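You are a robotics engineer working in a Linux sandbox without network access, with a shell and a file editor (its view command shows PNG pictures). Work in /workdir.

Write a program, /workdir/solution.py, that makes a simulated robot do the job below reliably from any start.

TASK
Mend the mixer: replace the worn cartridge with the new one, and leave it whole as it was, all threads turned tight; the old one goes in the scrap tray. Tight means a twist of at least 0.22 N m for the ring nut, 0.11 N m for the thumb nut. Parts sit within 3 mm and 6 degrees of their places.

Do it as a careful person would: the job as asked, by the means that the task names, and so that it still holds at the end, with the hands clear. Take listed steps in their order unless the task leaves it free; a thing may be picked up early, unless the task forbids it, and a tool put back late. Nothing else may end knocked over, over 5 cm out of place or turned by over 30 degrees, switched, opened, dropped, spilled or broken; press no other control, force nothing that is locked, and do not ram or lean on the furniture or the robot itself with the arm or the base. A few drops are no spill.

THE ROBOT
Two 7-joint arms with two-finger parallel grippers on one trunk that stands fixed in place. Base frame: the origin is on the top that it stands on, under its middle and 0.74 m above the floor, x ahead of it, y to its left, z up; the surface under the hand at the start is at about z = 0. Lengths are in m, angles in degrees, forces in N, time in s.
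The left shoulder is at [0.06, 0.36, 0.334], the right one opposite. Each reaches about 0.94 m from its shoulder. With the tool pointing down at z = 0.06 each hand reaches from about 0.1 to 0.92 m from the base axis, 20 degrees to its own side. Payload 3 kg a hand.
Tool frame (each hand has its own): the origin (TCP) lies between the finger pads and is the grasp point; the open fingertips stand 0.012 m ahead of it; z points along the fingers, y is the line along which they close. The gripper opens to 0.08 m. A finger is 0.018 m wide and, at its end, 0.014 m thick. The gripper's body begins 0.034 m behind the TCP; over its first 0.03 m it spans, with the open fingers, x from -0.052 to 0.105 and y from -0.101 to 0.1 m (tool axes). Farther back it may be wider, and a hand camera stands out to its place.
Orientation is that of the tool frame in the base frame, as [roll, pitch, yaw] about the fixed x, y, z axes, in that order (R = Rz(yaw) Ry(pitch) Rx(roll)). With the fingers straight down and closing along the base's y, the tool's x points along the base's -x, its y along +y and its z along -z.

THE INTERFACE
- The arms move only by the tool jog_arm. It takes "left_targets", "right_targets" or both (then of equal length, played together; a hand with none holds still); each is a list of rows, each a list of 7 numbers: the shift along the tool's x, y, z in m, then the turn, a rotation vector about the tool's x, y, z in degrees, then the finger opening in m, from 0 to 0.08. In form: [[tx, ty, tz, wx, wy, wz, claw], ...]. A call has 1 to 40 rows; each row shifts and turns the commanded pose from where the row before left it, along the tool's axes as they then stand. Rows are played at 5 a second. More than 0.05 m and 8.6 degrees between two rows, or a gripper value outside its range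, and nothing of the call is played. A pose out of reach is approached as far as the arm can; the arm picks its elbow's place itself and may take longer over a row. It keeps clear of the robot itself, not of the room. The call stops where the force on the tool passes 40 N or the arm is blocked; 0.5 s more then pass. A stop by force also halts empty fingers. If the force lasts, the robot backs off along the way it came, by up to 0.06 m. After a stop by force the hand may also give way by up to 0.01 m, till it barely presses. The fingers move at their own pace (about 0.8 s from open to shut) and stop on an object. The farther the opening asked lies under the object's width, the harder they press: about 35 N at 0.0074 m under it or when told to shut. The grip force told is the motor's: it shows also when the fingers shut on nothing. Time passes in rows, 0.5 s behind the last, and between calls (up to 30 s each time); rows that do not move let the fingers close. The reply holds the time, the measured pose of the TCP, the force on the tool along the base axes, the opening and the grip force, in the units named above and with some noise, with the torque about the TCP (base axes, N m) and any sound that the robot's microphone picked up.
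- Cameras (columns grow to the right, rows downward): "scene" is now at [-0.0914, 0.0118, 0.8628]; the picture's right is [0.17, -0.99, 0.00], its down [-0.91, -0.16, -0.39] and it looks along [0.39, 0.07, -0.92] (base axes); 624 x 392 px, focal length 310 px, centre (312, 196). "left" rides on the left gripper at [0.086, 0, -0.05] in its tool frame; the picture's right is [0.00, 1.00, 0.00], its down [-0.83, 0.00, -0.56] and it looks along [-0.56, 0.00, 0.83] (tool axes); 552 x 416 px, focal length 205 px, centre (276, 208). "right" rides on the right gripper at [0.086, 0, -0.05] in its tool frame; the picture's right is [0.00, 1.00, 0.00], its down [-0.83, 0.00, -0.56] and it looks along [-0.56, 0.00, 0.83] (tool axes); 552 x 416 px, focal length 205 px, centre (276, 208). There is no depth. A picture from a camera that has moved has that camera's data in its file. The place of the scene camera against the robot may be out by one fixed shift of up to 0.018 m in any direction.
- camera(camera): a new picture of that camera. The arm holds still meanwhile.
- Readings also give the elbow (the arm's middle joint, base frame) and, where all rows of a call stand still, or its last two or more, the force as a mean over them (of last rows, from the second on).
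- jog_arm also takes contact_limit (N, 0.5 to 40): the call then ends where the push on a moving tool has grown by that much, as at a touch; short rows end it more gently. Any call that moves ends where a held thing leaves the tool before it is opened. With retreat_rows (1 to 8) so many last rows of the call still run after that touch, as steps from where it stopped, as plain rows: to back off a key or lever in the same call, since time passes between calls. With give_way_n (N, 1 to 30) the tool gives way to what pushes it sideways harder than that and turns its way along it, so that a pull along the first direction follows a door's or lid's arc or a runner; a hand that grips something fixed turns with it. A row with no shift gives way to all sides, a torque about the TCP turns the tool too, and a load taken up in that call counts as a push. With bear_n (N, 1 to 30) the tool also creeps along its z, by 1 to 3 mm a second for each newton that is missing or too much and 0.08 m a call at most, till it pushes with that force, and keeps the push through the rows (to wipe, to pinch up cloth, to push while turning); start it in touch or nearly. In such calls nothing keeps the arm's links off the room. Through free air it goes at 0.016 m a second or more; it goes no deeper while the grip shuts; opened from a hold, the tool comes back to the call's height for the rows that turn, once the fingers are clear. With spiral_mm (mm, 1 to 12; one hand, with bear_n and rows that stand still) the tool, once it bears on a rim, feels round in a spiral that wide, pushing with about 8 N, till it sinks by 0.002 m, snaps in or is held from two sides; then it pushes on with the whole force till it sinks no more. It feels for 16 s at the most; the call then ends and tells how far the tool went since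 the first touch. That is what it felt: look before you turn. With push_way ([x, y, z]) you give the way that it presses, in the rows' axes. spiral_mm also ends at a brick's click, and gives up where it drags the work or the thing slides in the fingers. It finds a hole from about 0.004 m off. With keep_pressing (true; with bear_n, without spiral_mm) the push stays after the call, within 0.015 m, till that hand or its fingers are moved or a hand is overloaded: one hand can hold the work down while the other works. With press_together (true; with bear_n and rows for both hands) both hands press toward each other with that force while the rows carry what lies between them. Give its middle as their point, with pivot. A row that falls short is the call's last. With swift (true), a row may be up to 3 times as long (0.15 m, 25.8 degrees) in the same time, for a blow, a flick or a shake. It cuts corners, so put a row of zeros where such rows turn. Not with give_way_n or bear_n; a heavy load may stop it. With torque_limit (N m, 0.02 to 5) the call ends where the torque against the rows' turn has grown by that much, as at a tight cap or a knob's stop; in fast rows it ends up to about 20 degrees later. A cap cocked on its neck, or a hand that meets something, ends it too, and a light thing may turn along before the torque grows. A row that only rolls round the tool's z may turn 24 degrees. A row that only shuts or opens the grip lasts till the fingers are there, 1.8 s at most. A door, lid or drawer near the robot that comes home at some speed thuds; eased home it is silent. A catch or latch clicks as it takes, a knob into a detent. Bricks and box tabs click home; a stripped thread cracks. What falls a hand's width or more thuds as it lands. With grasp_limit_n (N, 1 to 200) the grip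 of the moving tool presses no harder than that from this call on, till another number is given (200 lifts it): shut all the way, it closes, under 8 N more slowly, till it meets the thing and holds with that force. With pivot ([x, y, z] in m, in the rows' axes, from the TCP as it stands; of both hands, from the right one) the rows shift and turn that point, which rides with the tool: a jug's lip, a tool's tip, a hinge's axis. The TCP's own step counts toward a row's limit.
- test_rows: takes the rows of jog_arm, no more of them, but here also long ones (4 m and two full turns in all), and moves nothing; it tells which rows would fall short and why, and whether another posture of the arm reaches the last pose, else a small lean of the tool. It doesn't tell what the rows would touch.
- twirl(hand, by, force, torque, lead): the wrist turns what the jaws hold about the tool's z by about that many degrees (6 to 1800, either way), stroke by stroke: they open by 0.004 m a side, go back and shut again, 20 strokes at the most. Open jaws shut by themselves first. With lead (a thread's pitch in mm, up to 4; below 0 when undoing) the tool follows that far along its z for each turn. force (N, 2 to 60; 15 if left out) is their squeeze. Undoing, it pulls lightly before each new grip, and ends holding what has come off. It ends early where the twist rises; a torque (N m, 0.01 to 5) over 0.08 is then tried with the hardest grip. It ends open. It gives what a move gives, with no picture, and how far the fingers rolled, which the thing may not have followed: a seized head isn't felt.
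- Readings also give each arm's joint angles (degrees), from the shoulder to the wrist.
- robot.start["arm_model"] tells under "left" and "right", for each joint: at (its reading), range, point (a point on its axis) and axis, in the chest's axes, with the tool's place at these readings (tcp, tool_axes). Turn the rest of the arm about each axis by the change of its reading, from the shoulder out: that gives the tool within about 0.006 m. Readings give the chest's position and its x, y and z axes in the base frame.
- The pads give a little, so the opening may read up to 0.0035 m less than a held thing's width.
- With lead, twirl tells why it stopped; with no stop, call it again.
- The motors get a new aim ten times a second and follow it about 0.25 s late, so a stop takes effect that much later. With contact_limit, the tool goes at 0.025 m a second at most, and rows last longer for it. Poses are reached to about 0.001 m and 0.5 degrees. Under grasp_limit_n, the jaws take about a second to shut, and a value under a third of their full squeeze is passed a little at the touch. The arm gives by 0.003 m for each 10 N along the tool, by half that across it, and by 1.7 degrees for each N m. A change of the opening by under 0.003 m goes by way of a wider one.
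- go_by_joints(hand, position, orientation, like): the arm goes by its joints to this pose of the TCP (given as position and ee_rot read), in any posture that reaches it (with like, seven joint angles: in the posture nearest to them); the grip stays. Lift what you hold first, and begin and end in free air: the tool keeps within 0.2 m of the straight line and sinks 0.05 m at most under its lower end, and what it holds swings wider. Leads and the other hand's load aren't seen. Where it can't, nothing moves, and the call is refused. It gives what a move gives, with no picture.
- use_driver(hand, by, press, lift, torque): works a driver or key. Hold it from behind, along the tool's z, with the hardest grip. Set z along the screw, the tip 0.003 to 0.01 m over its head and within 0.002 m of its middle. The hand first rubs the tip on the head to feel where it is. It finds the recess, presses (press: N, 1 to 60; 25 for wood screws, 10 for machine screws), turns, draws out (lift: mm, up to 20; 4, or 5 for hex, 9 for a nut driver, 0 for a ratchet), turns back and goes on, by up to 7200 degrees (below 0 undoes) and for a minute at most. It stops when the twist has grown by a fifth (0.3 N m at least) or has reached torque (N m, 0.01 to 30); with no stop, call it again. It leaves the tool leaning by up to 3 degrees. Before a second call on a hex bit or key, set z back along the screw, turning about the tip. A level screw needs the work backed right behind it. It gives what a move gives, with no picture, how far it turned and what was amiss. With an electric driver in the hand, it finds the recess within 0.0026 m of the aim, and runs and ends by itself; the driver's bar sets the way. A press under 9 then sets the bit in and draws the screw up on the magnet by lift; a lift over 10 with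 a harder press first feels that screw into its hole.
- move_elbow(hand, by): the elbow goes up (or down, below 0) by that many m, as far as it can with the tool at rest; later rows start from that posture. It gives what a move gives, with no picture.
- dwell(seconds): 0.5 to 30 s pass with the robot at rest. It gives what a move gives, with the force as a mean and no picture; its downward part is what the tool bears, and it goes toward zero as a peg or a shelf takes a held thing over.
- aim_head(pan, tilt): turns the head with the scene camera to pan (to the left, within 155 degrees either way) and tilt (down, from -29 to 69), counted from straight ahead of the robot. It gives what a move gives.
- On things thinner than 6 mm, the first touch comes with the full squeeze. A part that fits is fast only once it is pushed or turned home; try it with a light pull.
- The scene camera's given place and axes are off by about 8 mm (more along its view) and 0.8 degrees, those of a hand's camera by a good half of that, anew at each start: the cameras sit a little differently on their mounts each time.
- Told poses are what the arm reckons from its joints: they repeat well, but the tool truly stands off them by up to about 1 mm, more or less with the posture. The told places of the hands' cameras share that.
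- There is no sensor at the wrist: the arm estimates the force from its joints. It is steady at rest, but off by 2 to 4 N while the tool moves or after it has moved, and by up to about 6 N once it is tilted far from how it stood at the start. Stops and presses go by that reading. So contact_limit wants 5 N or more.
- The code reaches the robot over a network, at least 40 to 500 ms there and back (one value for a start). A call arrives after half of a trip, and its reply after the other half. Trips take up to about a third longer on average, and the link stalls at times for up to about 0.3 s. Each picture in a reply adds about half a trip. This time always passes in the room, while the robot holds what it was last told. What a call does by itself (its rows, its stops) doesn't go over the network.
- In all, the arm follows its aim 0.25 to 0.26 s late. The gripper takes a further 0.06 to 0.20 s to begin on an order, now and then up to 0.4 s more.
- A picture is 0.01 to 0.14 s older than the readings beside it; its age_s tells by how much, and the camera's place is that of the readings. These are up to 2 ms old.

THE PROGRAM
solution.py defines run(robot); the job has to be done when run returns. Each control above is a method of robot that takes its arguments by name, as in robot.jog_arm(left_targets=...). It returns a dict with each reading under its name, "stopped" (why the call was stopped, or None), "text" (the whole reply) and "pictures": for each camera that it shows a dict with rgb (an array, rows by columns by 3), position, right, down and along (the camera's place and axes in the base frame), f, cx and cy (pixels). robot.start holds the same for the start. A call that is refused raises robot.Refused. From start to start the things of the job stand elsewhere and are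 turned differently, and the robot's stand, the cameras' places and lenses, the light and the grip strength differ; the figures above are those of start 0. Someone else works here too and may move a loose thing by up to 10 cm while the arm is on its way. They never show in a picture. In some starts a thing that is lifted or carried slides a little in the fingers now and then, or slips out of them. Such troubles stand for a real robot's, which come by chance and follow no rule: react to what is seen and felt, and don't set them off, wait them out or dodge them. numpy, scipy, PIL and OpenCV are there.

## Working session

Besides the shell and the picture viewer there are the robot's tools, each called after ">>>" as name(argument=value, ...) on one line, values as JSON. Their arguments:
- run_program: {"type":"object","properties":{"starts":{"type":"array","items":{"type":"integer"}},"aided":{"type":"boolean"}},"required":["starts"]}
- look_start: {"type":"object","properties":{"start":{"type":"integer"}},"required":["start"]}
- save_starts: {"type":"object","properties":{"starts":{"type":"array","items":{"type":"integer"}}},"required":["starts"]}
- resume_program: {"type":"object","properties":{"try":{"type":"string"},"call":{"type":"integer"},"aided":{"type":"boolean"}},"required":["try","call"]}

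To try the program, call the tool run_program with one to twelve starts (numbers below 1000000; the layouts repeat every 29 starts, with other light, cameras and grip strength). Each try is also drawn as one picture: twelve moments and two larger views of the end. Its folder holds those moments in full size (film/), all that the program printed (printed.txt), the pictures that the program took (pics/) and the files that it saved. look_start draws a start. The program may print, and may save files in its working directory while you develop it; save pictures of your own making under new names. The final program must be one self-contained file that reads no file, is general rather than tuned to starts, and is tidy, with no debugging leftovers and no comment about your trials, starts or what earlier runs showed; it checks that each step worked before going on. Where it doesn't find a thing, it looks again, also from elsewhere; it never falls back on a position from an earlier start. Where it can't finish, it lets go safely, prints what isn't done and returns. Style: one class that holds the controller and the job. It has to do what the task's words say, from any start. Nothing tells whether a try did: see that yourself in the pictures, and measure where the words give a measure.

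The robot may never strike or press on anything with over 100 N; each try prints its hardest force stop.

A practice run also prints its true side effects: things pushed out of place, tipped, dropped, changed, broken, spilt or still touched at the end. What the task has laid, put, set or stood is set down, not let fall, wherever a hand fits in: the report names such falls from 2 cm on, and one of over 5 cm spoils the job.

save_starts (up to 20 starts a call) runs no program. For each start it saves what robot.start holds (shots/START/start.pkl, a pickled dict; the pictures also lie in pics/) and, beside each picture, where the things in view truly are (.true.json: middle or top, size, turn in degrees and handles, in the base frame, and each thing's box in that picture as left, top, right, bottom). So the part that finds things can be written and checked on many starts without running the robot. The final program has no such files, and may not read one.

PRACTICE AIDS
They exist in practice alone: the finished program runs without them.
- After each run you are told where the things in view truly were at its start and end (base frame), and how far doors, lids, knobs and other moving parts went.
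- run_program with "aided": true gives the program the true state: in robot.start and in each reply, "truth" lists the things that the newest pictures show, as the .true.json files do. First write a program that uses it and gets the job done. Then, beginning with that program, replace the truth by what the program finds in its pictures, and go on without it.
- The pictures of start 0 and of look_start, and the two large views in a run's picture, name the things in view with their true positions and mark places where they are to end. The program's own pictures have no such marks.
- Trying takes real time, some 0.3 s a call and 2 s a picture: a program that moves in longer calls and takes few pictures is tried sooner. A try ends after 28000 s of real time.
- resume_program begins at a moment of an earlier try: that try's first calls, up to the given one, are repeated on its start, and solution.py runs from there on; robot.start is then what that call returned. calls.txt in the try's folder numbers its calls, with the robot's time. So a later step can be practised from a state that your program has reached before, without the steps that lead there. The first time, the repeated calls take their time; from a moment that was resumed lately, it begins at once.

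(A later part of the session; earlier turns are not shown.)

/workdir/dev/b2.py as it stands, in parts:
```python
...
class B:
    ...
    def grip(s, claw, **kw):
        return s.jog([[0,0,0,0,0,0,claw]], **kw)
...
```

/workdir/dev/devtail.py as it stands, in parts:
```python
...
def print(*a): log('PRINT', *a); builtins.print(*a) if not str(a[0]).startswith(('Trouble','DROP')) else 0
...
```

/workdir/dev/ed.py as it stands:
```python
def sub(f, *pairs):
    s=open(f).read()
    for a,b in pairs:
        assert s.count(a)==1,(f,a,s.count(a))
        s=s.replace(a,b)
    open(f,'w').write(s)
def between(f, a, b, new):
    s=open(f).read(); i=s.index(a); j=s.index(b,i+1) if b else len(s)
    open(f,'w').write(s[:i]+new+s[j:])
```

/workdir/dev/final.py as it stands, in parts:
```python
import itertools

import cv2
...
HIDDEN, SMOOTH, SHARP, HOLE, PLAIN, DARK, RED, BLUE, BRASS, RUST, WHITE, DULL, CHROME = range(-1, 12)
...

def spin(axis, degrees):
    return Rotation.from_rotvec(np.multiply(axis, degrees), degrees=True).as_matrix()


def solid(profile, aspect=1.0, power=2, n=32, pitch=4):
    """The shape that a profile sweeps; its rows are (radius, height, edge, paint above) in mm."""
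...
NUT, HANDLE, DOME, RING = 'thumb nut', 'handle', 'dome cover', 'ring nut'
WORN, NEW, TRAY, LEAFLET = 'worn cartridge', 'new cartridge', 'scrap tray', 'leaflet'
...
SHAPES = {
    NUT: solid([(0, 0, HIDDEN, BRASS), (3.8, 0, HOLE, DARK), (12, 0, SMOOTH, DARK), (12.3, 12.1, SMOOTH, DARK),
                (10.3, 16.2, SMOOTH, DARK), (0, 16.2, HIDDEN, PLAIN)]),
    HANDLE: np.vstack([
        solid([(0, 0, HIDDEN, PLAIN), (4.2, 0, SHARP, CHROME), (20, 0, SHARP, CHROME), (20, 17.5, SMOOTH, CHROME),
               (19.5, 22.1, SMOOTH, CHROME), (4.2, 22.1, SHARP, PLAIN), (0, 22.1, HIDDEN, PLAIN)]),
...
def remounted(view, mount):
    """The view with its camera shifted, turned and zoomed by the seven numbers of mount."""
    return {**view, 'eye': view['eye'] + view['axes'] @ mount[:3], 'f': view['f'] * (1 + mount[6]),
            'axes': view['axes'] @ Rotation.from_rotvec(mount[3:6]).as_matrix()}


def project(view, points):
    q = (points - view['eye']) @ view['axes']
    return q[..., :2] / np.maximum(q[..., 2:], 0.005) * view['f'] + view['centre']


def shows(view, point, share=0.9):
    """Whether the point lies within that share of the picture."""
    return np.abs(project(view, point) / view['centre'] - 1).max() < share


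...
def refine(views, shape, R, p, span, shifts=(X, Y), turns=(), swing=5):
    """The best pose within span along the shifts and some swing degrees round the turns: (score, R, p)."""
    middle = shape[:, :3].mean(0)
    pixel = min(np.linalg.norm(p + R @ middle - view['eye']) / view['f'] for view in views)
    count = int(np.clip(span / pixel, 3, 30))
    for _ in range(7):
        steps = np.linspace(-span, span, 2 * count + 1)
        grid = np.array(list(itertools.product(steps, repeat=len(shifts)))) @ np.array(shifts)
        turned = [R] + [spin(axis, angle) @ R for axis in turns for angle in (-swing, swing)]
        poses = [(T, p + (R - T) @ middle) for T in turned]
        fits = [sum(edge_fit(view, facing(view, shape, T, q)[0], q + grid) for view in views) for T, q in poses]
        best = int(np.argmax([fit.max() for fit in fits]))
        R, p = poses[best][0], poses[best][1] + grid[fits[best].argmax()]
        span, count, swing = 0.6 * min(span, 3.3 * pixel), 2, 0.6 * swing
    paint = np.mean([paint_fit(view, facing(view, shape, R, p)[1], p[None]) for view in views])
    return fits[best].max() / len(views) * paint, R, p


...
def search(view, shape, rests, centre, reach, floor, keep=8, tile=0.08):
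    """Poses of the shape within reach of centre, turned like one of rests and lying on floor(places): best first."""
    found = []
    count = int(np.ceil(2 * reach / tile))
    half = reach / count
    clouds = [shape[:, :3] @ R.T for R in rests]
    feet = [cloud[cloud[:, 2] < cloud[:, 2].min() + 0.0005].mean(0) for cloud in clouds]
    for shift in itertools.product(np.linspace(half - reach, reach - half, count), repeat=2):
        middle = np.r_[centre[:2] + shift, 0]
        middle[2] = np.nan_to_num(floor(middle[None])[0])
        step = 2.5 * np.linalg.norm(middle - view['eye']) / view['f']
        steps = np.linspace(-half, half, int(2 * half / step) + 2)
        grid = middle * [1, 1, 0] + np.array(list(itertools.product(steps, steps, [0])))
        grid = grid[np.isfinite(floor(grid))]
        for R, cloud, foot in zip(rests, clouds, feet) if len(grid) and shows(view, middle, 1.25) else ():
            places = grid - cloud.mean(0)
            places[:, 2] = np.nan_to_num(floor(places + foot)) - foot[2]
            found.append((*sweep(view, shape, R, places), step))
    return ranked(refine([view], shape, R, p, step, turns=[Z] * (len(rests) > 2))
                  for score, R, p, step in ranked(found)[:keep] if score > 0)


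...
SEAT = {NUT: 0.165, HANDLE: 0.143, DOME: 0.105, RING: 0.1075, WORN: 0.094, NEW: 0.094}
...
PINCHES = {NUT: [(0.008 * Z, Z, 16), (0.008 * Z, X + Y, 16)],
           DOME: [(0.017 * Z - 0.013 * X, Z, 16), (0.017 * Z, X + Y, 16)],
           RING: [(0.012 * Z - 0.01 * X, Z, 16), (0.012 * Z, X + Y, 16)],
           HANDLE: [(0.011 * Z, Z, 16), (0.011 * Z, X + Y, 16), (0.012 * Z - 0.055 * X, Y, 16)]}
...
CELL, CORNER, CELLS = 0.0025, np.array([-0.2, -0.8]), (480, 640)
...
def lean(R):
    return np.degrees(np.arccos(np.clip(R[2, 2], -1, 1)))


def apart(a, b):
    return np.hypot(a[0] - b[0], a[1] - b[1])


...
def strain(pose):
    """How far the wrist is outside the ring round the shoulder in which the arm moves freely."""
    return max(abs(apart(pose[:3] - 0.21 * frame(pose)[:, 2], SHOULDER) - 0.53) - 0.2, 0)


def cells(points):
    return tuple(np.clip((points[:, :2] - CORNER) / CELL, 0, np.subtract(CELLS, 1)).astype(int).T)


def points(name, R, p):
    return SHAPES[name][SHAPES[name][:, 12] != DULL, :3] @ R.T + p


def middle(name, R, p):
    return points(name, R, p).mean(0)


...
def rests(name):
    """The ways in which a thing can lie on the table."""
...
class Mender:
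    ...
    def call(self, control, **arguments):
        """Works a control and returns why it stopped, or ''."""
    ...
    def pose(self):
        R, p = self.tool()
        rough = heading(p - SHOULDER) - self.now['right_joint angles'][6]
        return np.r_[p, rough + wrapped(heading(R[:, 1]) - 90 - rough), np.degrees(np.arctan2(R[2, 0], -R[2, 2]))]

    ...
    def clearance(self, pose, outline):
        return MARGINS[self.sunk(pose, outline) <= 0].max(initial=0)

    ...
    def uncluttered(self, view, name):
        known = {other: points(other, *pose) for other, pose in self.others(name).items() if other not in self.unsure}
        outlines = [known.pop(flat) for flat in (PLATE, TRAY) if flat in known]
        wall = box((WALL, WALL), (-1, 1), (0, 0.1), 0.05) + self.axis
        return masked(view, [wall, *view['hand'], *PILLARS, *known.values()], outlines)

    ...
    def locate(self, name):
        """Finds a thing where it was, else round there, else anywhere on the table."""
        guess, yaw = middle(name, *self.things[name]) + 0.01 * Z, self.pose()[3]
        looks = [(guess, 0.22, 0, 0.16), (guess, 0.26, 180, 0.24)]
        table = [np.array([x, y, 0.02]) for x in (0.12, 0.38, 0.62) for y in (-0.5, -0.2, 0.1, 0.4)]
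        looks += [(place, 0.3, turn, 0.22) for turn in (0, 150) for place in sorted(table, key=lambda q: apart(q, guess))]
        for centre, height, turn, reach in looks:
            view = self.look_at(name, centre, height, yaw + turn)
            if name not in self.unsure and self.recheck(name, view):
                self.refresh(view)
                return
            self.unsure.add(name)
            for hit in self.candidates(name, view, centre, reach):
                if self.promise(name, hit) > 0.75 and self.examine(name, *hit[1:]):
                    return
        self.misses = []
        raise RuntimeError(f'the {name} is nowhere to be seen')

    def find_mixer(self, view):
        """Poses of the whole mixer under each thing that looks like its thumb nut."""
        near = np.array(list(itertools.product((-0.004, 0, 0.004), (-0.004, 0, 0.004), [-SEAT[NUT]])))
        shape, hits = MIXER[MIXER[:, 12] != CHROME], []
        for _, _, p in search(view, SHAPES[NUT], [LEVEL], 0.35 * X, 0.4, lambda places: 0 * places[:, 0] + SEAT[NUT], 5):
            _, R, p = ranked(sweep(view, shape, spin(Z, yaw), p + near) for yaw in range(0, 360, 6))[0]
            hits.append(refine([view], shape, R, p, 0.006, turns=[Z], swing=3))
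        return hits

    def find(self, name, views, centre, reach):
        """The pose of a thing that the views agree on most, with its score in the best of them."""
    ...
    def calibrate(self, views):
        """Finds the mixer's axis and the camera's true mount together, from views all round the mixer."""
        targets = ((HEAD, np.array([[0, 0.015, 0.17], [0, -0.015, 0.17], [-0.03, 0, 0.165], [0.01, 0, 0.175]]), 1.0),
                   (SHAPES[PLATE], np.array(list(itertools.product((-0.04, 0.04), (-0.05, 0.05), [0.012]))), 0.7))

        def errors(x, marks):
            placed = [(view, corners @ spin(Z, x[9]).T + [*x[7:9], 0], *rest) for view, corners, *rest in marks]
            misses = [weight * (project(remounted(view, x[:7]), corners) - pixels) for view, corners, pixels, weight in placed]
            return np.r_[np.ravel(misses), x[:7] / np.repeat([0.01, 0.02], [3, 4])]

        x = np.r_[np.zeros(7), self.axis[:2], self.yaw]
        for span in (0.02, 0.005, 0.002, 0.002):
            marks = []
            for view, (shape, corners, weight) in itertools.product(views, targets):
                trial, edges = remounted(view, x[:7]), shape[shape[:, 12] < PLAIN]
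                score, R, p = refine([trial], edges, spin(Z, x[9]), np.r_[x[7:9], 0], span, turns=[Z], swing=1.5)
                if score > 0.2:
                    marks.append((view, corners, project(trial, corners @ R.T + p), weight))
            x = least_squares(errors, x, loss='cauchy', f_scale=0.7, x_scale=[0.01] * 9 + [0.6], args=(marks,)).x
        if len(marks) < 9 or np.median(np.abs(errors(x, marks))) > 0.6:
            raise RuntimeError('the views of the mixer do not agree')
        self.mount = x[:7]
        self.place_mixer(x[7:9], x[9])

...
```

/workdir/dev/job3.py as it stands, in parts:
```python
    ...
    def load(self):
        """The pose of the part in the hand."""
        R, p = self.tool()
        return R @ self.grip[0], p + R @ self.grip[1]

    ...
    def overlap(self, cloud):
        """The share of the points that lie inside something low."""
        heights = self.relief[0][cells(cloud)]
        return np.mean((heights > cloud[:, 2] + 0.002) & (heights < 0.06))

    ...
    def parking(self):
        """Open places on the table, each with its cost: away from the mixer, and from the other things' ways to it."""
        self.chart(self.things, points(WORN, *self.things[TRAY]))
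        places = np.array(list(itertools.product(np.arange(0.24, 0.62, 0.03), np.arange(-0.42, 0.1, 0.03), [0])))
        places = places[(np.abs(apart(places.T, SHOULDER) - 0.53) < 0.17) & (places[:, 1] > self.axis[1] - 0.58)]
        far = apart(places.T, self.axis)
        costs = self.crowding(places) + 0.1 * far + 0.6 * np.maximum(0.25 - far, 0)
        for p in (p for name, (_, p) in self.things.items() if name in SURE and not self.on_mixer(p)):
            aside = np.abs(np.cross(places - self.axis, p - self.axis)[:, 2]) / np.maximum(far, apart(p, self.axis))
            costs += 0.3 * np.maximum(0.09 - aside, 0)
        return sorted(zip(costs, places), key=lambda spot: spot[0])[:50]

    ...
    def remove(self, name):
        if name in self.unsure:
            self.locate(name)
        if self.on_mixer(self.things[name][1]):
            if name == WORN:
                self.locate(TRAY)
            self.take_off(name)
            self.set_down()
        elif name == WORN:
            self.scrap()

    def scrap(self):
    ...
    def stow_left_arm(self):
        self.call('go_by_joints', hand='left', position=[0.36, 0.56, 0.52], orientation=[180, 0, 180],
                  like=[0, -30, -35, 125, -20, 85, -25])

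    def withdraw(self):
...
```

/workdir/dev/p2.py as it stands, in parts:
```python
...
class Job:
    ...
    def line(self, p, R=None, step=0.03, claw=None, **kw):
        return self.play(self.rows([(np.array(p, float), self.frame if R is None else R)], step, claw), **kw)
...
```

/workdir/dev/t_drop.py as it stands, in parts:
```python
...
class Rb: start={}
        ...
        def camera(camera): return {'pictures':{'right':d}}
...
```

View /workdir/pics/m1.png

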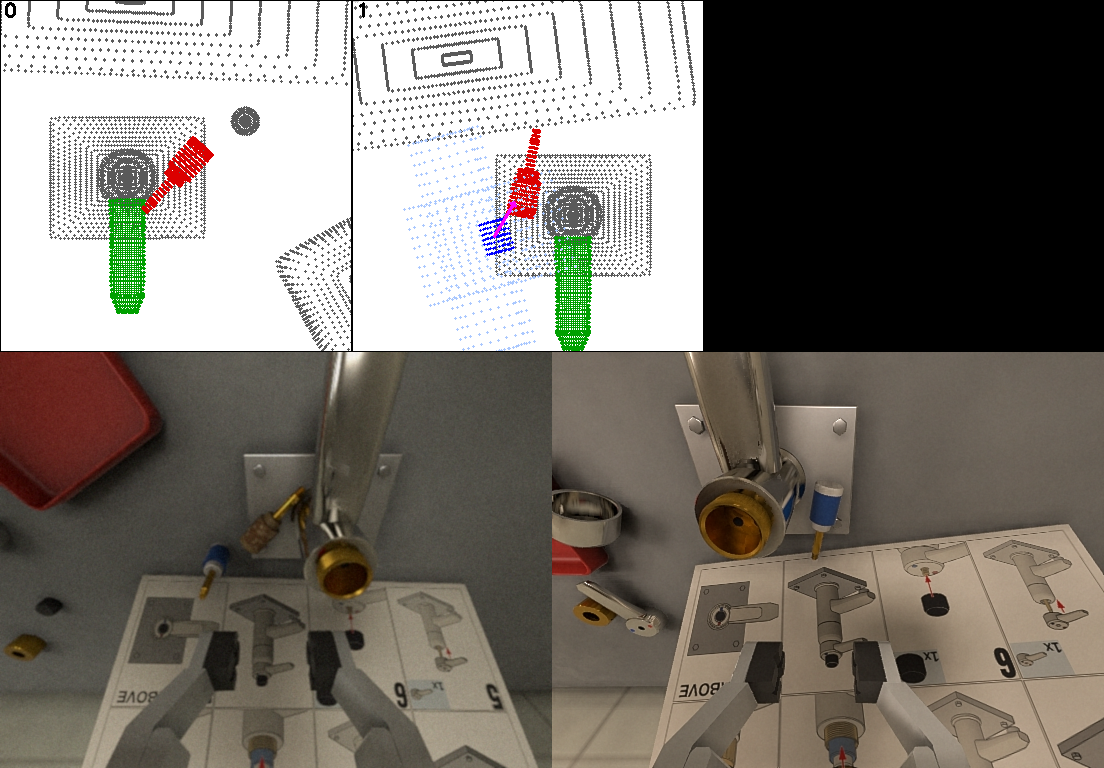

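```bash
cd /workdir/dev; python - <<'E'
from ed import *
sub('job3.py',("""        elif name == WORN:
            self.scrap()
""",""))
E
awk 'length>120{print FILENAME":"FNR": "$0}' see.py job1.py job2.py job3.py; ./build.sh; python -m pyflakes final.py 2>&1 | head; python -m pycodestyle --max-line-length=120 final.py 2>&1 | head -3
```

```text
see.py:61:     return solid([(0, 0, HIDDEN, plastic), (12.3, 0, SHARP, plastic), (12.3, 5.4, SHARP, body), (12.3, 32.1, SHARP, body),
see.py:88:     DOME: solid([(0, 1.2, HIDDEN, PLAIN), (21.2, 1.2, HOLE, CHROME), (24.2, 0, SHARP, CHROME), (23.7, 27.3, SMOOTH, CHROME),
see.py:89:                  (22.1, 31, SMOOTH, CHROME), (14.8, 34.7, SMOOTH, CHROME), (10.6, 35.2, HOLE, PLAIN), (0, 35.2, HIDDEN, PLAIN)]),
see.py:90:     RING: solid([(0, 1.2, HIDDEN, PLAIN), (16.4, 1.2, HOLE, BRASS), (20.2, 0, SHARP, BRASS), (20.3, 23.7, SMOOTH, BRASS),
see.py:94:     PLATE: solid([(0, 0, HIDDEN, PLAIN), (54.6, 0, SMOOTH, PLAIN), (54.6, 12.3, SHARP, PLAIN), (0, 12.3, HIDDEN, PLAIN)],
see.py:170:     """The share of the shape's patches that show their paint, for each place; none of its main paints may be missing."""
job1.py:13: PINCHES[WORN] = PINCHES[NEW] = [(0.01 * Z, X + Y, 31), (0.024 * Z, X + Y, 31), (0.058 * Z, X + Y, 46), (0.067 * Z, X + Y, 31)]
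job1.py:32: ROBOT = ((0, 0, 0.055, 0.13), (-0.04, 0, 0.05, 1), (0.06, 0.36, 0.08, 1), (-0.02, 0.36, 0.085, 0.14), (0.02, 0.31, 0.055, 0.02))
job1.py:34:                      for z in np.linspace(0, min(height, 0.3), 8)]) for x, y, radius, height in ROBOT for side in (-1, 1)]
job1.py:44:     points = np.array(list(itertools.product(*(np.linspace(a, b, int(abs(b - a) / pitch) + 2) for a, b in (xs, ys, zs)))))
job1.py:122:             found.append(((name != WORN) * last / 90 + abs(lean(R @ grip[0]) - last) / 200 + abs(tilt) / 400, tilt, last))
job1.py:139:     return [R @ spin(axis, angle) for R in rests(name) for axis in (X, Y) for angle in (-20, 20) if abs(R[2] @ axis) < 0.5]
job1.py:289:         climb, descent = np.maximum.accumulate(np.r_[line[0][2], need]), np.maximum.accumulate(np.r_[line[-1][2], need[::-1]])
job2.py:128:         looks += [(place, 0.3, turn, 0.22) for turn in (0, 150) for place in sorted(table, key=lambda q: apart(q, guess))]
job2.py:145:         for _, _, p in search(view, SHAPES[NUT], [LEVEL], 0.35 * X, 0.4, lambda places: 0 * places[:, 0] + SEAT[NUT], 5):
job2.py:153:         hits = [hit for view in views for hit in search(view, SHAPES[name], rests(name), centre, reach, self.floor, 5)[:2]]
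job2.py:187:             misses = [weight * (project(remounted(view, x[:7]), corners) - pixels) for view, corners, pixels, weight in placed]
job2.py:224:             self.things[name] = self.find(name, [self.uncluttered(view, name) for view in views[:4]], 0.35 * X, 0.44)[1:]
job3.py:73:             if before[:, 2].min() < -0.03 or abs(y.min() + y.max()) > 0.004 or self.overlap(turned) > self.overlap(cloud) + 0.1:
job3.py:85:                     cost += 4 * np.abs(turned - cloud).max() + 10 * lift + abs(pose[4]) / 500 + abs(pose[3] - self.yaw) / 1e4
job3.py:92:         rooms = [CELL * cv2.distanceTransform(np.uint8(self.relief[0] < height), cv2.DIST_L2, 5) for height in (0.008, 0.05)]
job3.py:105:         free = [[self.relief[0][cells(core + end - centre)].max() < cloud[:, 2].min() + 0.005 for end in row] for row in ends]
1244 final.py
python3.13: No module named pyflakes
python3.13: No module named pycodestyle
```

```bash
cd /workdir/dev; cp final.py bak/final_044.py; python - <<'E'
from ed import *
sub('see.py',
("import itertools\n",'''"""Mends the mixer: takes it apart, swaps the cartridge, and builds it up again.

Things are found by fitting models of their shapes to the pictures of the right hand's camera.
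"""
import itertools
'''),
("""    return solid([(0, 0, HIDDEN, plastic), (12.3, 0, SHARP, plastic), (12.3, 5.4, SHARP, body), (12.3, 32.1, SHARP, body),
                  (9.3, 32.1, HIDDEN, plastic), (9.3, 40.8, SHARP, PLAIN), (3.7, 40.8, HIDDEN, BRASS),
                  (3.7, 68.6, SMOOTH, BRASS), (2.8, 78.6, SMOOTH, PLAIN), (0, 78.6, HIDDEN, PLAIN)], n=24)
""","""    return solid([(0, 0, HIDDEN, plastic), (12.3, 0, SHARP, plastic), (12.3, 5.4, SHARP, body),
                  (12.3, 32.1, SHARP, body), (9.3, 32.1, HIDDEN, plastic), (9.3, 40.8, SHARP, PLAIN),
                  (3.7, 40.8, HIDDEN, BRASS), (3.7, 68.6, SMOOTH, BRASS), (2.8, 78.6, SMOOTH, PLAIN),
                  (0, 78.6, HIDDEN, PLAIN)], n=24)
"""),
("""    DOME: solid([(0, 1.2, HIDDEN, PLAIN), (21.2, 1.2, HOLE, CHROME), (24.2, 0, SHARP, CHROME), (23.7, 27.3, SMOOTH, CHROME),
                 (22.1, 31, SMOOTH, CHROME), (14.8, 34.7, SMOOTH, CHROME), (10.6, 35.2, HOLE, PLAIN), (0, 35.2, HIDDEN, PLAIN)]),
    RING: solid([(0, 1.2, HIDDEN, PLAIN), (16.4, 1.2, HOLE, BRASS), (20.2, 0, SHARP, BRASS), (20.3, 23.7, SMOOTH, BRASS),
                 (19.9, 24.2, SHARP, BRASS), (9.5, 24.2, HOLE, PLAIN), (0, 24.2, HIDDEN, PLAIN)]),
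""","""    DOME: solid([(0, 1.2, HIDDEN, PLAIN), (21.2, 1.2, HOLE, CHROME), (24.2, 0, SHARP, CHROME),
                 (23.7, 27.3, SMOOTH, CHROME), (22.1, 31, SMOOTH, CHROME), (14.8, 34.7, SMOOTH, CHROME),
                 (10.6, 35.2, HOLE, PLAIN), (0, 35.2, HIDDEN, PLAIN)]),
    RING: solid([(0, 1.2, HIDDEN, PLAIN), (16.4, 1.2, HOLE, BRASS), (20.2, 0, SHARP, BRASS),
                 (20.3, 23.7, SMOOTH, BRASS), (19.9, 24.2, SHARP, BRASS), (9.5, 24.2, HOLE, PLAIN),
                 (0, 24.2, HIDDEN, PLAIN)]),
"""),
("""(54.6, 12.3, SHARP, PLAIN), (0, 12.3, HIDDEN, PLAIN)],
                 1.28, 60, n=96),""","""(54.6, 12.3, SHARP, PLAIN),
                  (0, 12.3, HIDDEN, PLAIN)], 1.28, 60, n=96),"""),
("for each place; none of its main paints may be missing.","for each place; no main paint may be missing."))
sub('job1.py',
("""PINCHES[WORN] = PINCHES[NEW] = [(0.01 * Z, X + Y, 31), (0.024 * Z, X + Y, 31), (0.058 * Z, X + Y, 46), (0.067 * Z, X + Y, 31)]
""","""PINCHES[WORN] = PINCHES[NEW] = [(0.01 * Z, X + Y, 31), (0.024 * Z, X + Y, 31), (0.058 * Z, X + Y, 46),
                                (0.067 * Z, X + Y, 31)]
"""),
("(-0.02, 0.36, 0.085, 0.14), (0.02","(-0.02, 0.36, 0.085, 0.14),\n         (0.02"),
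("""np.linspace(0, min(height, 0.3), 8)]) for x, y""","""np.linspace(0, min(height, 0.3), 8)])
           for x, y"""),
("""    points = np.array(list(itertools.product(*(np.linspace(a, b, int(abs(b - a) / pitch) + 2) for a, b in (xs, ys, zs)))))
    return points[((points == points.min(0)) | (points == points.max(0))).any(1)]
""","""    grid = lattice(*(np.linspace(a, b, int(abs(b - a) / pitch) + 2) for a, b in (xs, ys, zs)))
    return grid[((grid == grid.min(0)) | (grid == grid.max(0))).any(1)]
"""),
("""            found.append(((name != WORN) * last / 90 + abs(lean(R @ grip[0]) - last) / 200 + abs(tilt) / 400, tilt, last))
""","""            cost = (name != WORN) * last / 90 + abs(lean(R @ grip[0]) - last) / 200 + abs(tilt) / 400
            found.append((cost, tilt, last))
"""),
("""for axis in (X, Y) for angle in (-20, 20) if abs(R[2] @ axis) < 0.5]""","""for axis in (X, Y) for angle in (-20, 20)
            if abs(R[2] @ axis) < 0.5]"""),
("""        climb, descent = np.maximum.accumulate(np.r_[line[0][2], need]), np.maximum.accumulate(np.r_[line[-1][2], need[::-1]])
""","""        climb = np.maximum.accumulate(np.r_[line[0][2], need])
        descent = np.maximum.accumulate(np.r_[line[-1][2], need[::-1]])
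"""))
sub('see.py',("def spin(axis","""def lattice(*steps):
    return np.array(list(itertools.product(*steps)))


def spin(axis"""),
("np.array(list(itertools.product(steps, repeat=len(shifts)))) @","lattice(*[steps] * len(shifts)) @"),
("np.array(list(itertools.product(steps, steps, [0])))","lattice(steps, steps, [0])"))
sub('job2.py',
("""        table = [np.array([x, y, 0.02]) for x in (0.12, 0.38, 0.62) for y in (-0.5, -0.2, 0.1, 0.4)]
        looks += [(place, 0.3, turn, 0.22) for turn in (0, 150) for place in sorted(table, key=lambda q: apart(q, guess))]
""","""        table = sorted(lattice((0.12, 0.38, 0.62), (-0.5, -0.2, 0.1, 0.4), [0.02]), key=lambda q: apart(q, guess))
        looks += [(place, 0.3, turn, 0.22) for turn in (0, 150) for place in table]
"""),
("np.array(list(itertools.product((-0.004, 0, 0.004), (-0.004, 0, 0.004), [-SEAT[NUT]])))","lattice((-0.004, 0, 0.004), (-0.004, 0, 0.004), [-SEAT[NUT]])"),
("""        for _, _, p in search(view, SHAPES[NUT], [LEVEL], 0.35 * X, 0.4, lambda places: 0 * places[:, 0] + SEAT[NUT], 5):
""","""        nuts = search(view, SHAPES[NUT], [LEVEL], 0.35 * X, 0.4, lambda places: np.full(len(places), SEAT[NUT]), 5)
        for _, _, p in nuts:
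"""),
("""        hits = [hit for view in views for hit in search(view, SHAPES[name], rests(name), centre, reach, self.floor, 5)[:2]]
        found = []
        for _, R, p in hits:
            scores = [refine([view], SHAPES[name], R, p, 0.008)[0] for view in views if shows(view, middle(name, R, p))]
""","""        shape, found = SHAPES[name], []
        hits = [hit for view in views for hit in search(view, shape, rests(name), centre, reach, self.floor, 5)[:2]]
        for _, R, p in hits:
            scores = [refine([view], shape, R, p, 0.008)[0] for view in views if shows(view, middle(name, R, p))]
"""),
("np.array(list(itertools.product((-0.04, 0.04), (-0.05, 0.05), [0.012])))","lattice((-0.04, 0.04), (-0.05, 0.05), [0.012])"),
("""            placed = [(view, corners @ spin(Z, x[9]).T + [*x[7:9], 0], *rest) for view, corners, *rest in marks]
            misses = [weight * (project(remounted(view, x[:7]), corners) - pixels) for view, corners, pixels, weight in placed]
""","""            misses = [weight * (project(remounted(view, x[:7]), corners @ spin(Z, x[9]).T + [*x[7:9], 0]) - pixels)
                      for view, corners, pixels, weight in marks]
"""),
("""            self.things[name] = self.find(name, [self.uncluttered(view, name) for view in views[:4]], 0.35 * X, 0.44)[1:]
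""","""            overview = [self.uncluttered(view, name) for view in views[:4]]
            self.things[name] = self.find(name, overview, 0.35 * X, 0.44)[1:]
"""))
sub('job3.py',
("""            if before[:, 2].min() < -0.03 or abs(y.min() + y.max()) > 0.004 or self.overlap(turned) > self.overlap(cloud) + 0.1:
""","""            jammed = self.overlap(turned) > self.overlap(cloud) + 0.1
            if jammed or before[:, 2].min() < -0.03 or abs(y.min() + y.max()) > 0.004:
"""),
("""                    cost += 4 * np.abs(turned - cloud).max() + 10 * lift + abs(pose[4]) / 500 + abs(pose[3] - self.yaw) / 1e4
                    cost += 2 * strain(goal) - 4 * self.clearance(goal, outline) - 5 * slack
""","""                    cost += 2 * strain(goal) + abs(pose[4]) / 500 + abs(pose[3] - self.yaw) / 1e4
                    cost += 4 * np.abs(turned - cloud).max() + 10 * lift - 4 * self.clearance(goal, outline) - 5 * slack
"""),
("""        rooms = [CELL * cv2.distanceTransform(np.uint8(self.relief[0] < height), cv2.DIST_L2, 5) for height in (0.008, 0.05)]
        low, tall = (room[cells(places)] for room in rooms)
""","""        low, tall = (CELL * cv2.distanceTransform(np.uint8(self.relief[0] < height), cv2.DIST_L2, 5)[cells(places)]
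                     for height in (0.008, 0.05))
"""),
("""        free = [[self.relief[0][cells(core + end - centre)].max() < cloud[:, 2].min() + 0.005 for end in row] for row in ends]
""","""        step = cloud[:, 2].min() + 0.005
        free = [[self.relief[0][cells(core + end - centre)].max() < step for end in row] for row in ends]
"""),
("np.array(list(itertools.product(np.arange(0.24, 0.62, 0.03), np.arange(-0.42, 0.1, 0.03), [0])))","lattice(np.arange(0.24, 0.62, 0.03), np.arange(-0.42, 0.1, 0.03), [0])"),
("""        self.call('go_by_joints', hand='left', position=[0.36, 0.56, 0.52], orientation=[180, 0, 180],
                  like=[0, -30, -35, 125, -20, 85, -25])
""","""        aside = [0.36, 0.56, 0.52]
        self.call('go_by_joints', hand='left', position=aside, orientation=[180, 0, 180],
                  like=[0, -30, -35, 125, -20, 85, -25])
        if apart(self.now['left_position'], aside) > 0.05:
            raise RuntimeError('the left arm did not get out of the way')
"""))
E
./build.sh final; awk 'length>120{print FILENAME":"FNR": "$0}' final.py; python - <<'E'
import sys,glob,pickle,numpy as np,ast,re
sys.path.insert(0,'/workdir/dev'); sys.path.insert(0,'/workdir/dev/bak')
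import final as A, final_044 as B
for k in A.SHAPES: assert np.array_equal(A.SHAPES[k],B.SHAPES[k]),k
assert np.array_equal(A.PALM,B.PALM) and np.array_equal(A.FINGER,B.FINGER)
print(np.ptp([pickle.load(open(f,'rb'))['read']['left_position'] for f in glob.glob('/workdir/runs/0[34]*/v001*')],axis=0), pickle.load(open(glob.glob('/workdir/runs/044*/v001*')[0],'rb'))['read']['left_position'])
s=open('/workdir/dev/final.py').read(); t=ast.parse(s)
names={n.name for n in ast.walk(t) if isinstance(n,ast.FunctionDef)}|{n.id for b in t.body if isinstance(b,ast.Assign) for x in b.targets for n in ast.walk(x) if isinstance(n,ast.Name)}
print('used once:',[n for n in names if len(re.findall(r'\b'+n+r'\b',s))<2])
E
python t_syn.py | grep -c "PUSHES 0"
```

```text
1268 final.py
[0.0018 0.0016 0.0011] [0.3596, 0.56, 0.5198]
used once: ['__init__']
10
```

```bash
cd /workdir; wc -l solution.py; md5sum solution.py dev/final.py; sed -n 1,120p solution.py
```

```text
1268 solution.py
ed62102bccdb458f43d464770e430c59  solution.py
ed62102bccdb458f43d464770e430c59  dev/final.py
"""Mends the mixer: takes it apart, swaps the cartridge, and builds it up again.

Things are found by fitting models of their shapes to the pictures of the right hand's camera.
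"""
import itertools

import cv2
import numpy as np
from scipy.optimize import least_squares
from scipy.spatial import cKDTree
from scipy.spatial.transform import Rotation

X, Y, Z = LEVEL = np.eye(3)

# A shape is an array of small pieces: point, tangent, the normals of the faces on both sides, kind.
# A piece is an edge (SMOOTH shows only against the background, SHARP always) or a patch of paint.
HIDDEN, SMOOTH, SHARP, HOLE, PLAIN, DARK, RED, BLUE, BRASS, RUST, WHITE, DULL, CHROME = range(-1, 12)
PAINTS = {  # bounds on log brightness, log red/green and log blue/green, less the picture's median
    DARK: ([-9, -0.15, -0.15], [-0.3, 0.12, 0.15]),
    RED: ([-9, 0.4, -0.25], [9, 9, 9]),
    BLUE: ([-9, -9, 0.12], [9, -0.02, 9]),
    BRASS: ([-9, 0.05, -9], [9, 9, -0.38]),
    RUST: ([-9, 0.07, -0.45], [9, 0.6, -0.1]),
    WHITE: ([0.1, -0.15, -0.2], [9, 0.15, 0.15]),
    DULL: ([-9, -9, -9], [0.2, 9, 9]),
    CHROME: ([-0.9, -0.15, -0.25], [9, 0.45, 0.15]),
}


def unit(vectors):
    return vectors / (np.linalg.norm(vectors, axis=-1, keepdims=True) + 1e-12)


def lattice(*steps):
    return np.array(list(itertools.product(*steps)))


def spin(axis, degrees):
    return Rotation.from_rotvec(np.multiply(axis, degrees), degrees=True).as_matrix()


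def solid(profile, aspect=1.0, power=2, n=32, pitch=4):
    """The shape that a profile sweeps; its rows are (radius, height, edge, paint above) in mm."""
    rows = [profile[0]]
    for a, b in zip(profile, profile[1:]):
        k = int(np.hypot(b[0] - a[0], b[1] - a[1]) / pitch) + 1
        rows += [(*q, HIDDEN, a[3]) for q in np.linspace(a[:2], b[:2], k + 1)[1:-1]] + [b]
    r, z, edge, paint = np.array(rows, float).T
    t = np.arange(n) * 2 * np.pi / n
    outline = np.c_[np.cos(t), np.sin(t)]
    outline *= [1, aspect] / np.linalg.norm(outline, power, axis=1)[:, None]
    v = np.dstack([r[:, None, None] * outline, np.tile(z[:, None], n)]) / 1000
    w = np.roll(v, -1, 1)
    face = unit(np.cross(w[1:] - v[:-1], v[1:] - w[:-1]))
    groups = [((v + w)[1:-1] / 2, (w - v)[1:-1], face[:-1], face[1:], edge[1:-1]),
              ((v[1:] + v[:-1]) / 2, v[1:] - v[:-1], face, np.roll(face, 1, 1),
               np.where(np.diff(z) > 0, SMOOTH, HIDDEN)),
              (((v + w)[1:] + (v + w)[:-1]) / 4, 0 * face, face, face, paint[:-1])]
    return np.vstack([np.dstack([*g[:4], np.tile(g[4][:, None], n)])[g[4] != HIDDEN].reshape(-1, 13) for g in groups])


def moved(shape, R=LEVEL, p=(0, 0, 0)):
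    out = np.c_[(shape[:, :12].reshape(-1, 3) @ R.T).reshape(-1, 12), shape[:, 12]]
    out[:, :3] += p
    return out


def cartridge(body, plastic):
    return solid([(0, 0, HIDDEN, plastic), (12.3, 0, SHARP, plastic), (12.3, 5.4, SHARP, body),
                  (12.3, 32.1, SHARP, body), (9.3, 32.1, HIDDEN, plastic), (9.3, 40.8, SHARP, PLAIN),
                  (3.7, 40.8, HIDDEN, BRASS), (3.7, 68.6, SMOOTH, BRASS), (2.8, 78.6, SMOOTH, PLAIN),
                  (0, 78.6, HIDDEN, PLAIN)], n=24)


def blade(width, thickness, length, height, slope):
    """The lever or the spout: a flat bar that rises along -x."""
    r = thickness / 2
    bar = solid([(r, 19, HIDDEN, CHROME), (0.93 * r, 0.88 * length, SMOOTH, CHROME), (0.55 * r, length, SMOOTH, PLAIN),
                 (0, length, HIDDEN, PLAIN)], width / thickness, 3, n=24)
    return moved(bar, spin(Y, slope - 90), height / 1000 * Z)


def dot(y, paint):
    return moved(solid([(4, 22.1, HIDDEN, PLAIN), (2.9, 22.1, HOLE, paint), (0, 22.1, HIDDEN, PLAIN)], n=12), p=y * Y)


NUT, HANDLE, DOME, RING = 'thumb nut', 'handle', 'dome cover', 'ring nut'
WORN, NEW, TRAY, LEAFLET = 'worn cartridge', 'new cartridge', 'scrap tray', 'leaflet'
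PLATE, BODY, SPOUT = 'plate', 'body', 'spout'
SHAPES = {
    NUT: solid([(0, 0, HIDDEN, BRASS), (3.8, 0, HOLE, DARK), (12, 0, SMOOTH, DARK), (12.3, 12.1, SMOOTH, DARK),
                (10.3, 16.2, SMOOTH, DARK), (0, 16.2, HIDDEN, PLAIN)]),
    HANDLE: np.vstack([
        solid([(0, 0, HIDDEN, PLAIN), (4.2, 0, SHARP, CHROME), (20, 0, SHARP, CHROME), (20, 17.5, SMOOTH, CHROME),
               (19.5, 22.1, SMOOTH, CHROME), (4.2, 22.1, SHARP, PLAIN), (0, 22.1, HIDDEN, PLAIN)]),
        dot(0.0152, RED), dot(-0.0152, BLUE), blade(24.9, 12.2, 88, 13.6, 5)]),
    DOME: solid([(0, 1.2, HIDDEN, PLAIN), (21.2, 1.2, HOLE, CHROME), (24.2, 0, SHARP, CHROME),
                 (23.7, 27.3, SMOOTH, CHROME), (22.1, 31, SMOOTH, CHROME), (14.8, 34.7, SMOOTH, CHROME),
                 (10.6, 35.2, HOLE, PLAIN), (0, 35.2, HIDDEN, PLAIN)]),
    RING: solid([(0, 1.2, HIDDEN, PLAIN), (16.4, 1.2, HOLE, BRASS), (20.2, 0, SHARP, BRASS),
                 (20.3, 23.7, SMOOTH, BRASS), (19.9, 24.2, SHARP, BRASS), (9.5, 24.2, HOLE, PLAIN),
                 (0, 24.2, HIDDEN, PLAIN)]),
    WORN: cartridge(RUST, RUST),
    NEW: cartridge(BLUE, PLAIN),
    PLATE: solid([(0, 0, HIDDEN, PLAIN), (54.6, 0, SMOOTH, PLAIN), (54.6, 12.3, SHARP, PLAIN),
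                  (0, 12.3, HIDDEN, PLAIN)], 1.28, 60, n=96),
    BODY: solid([(27, 12, HIDDEN, PLAIN), (23, 22, HIDDEN, PLAIN), (23, 105, HIDDEN, PLAIN), (16, 105, HIDDEN, PLAIN),
                 (16, 117, HIDDEN, PLAIN), (0, 117, HIDDEN, PLAIN)]),
    SPOUT: blade(32, 12, 123, 70.3, 8),
    TRAY: solid([(0, 0, HIDDEN, PLAIN), (61, 0, SMOOTH, RED), (64.3, 28.5, SMOOTH, RED), (60, 28.5, HIDDEN, RED),
                 (58, 4, HIDDEN, RED), (0, 4, HIDDEN, PLAIN)], 1.155, 16, n=64, pitch=12),
    LEAFLET: np.vstack([  # the sloping page, and a strip of bare table before it
        moved(solid([(0, 0, HIDDEN, PLAIN), (151, 0, SMOOTH, PLAIN), (151, 1, SHARP, WHITE), (0, 1, HIDDEN, PLAIN)],
                    1.39, 60, n=128, pitch=20), spin(Y, -62.3), [-0.0225, 0, 0.136]),
        moved(solid([(12, 1, HIDDEN, DULL), (0, 1, HIDDEN, PLAIN)], 16, 60, n=128, pitch=1.6), p=-0.125 * X)]),
}


def analyse(picture):
    """The picture with its maps: direction and strength of edges (sharp and blurred), and each paint."""
```

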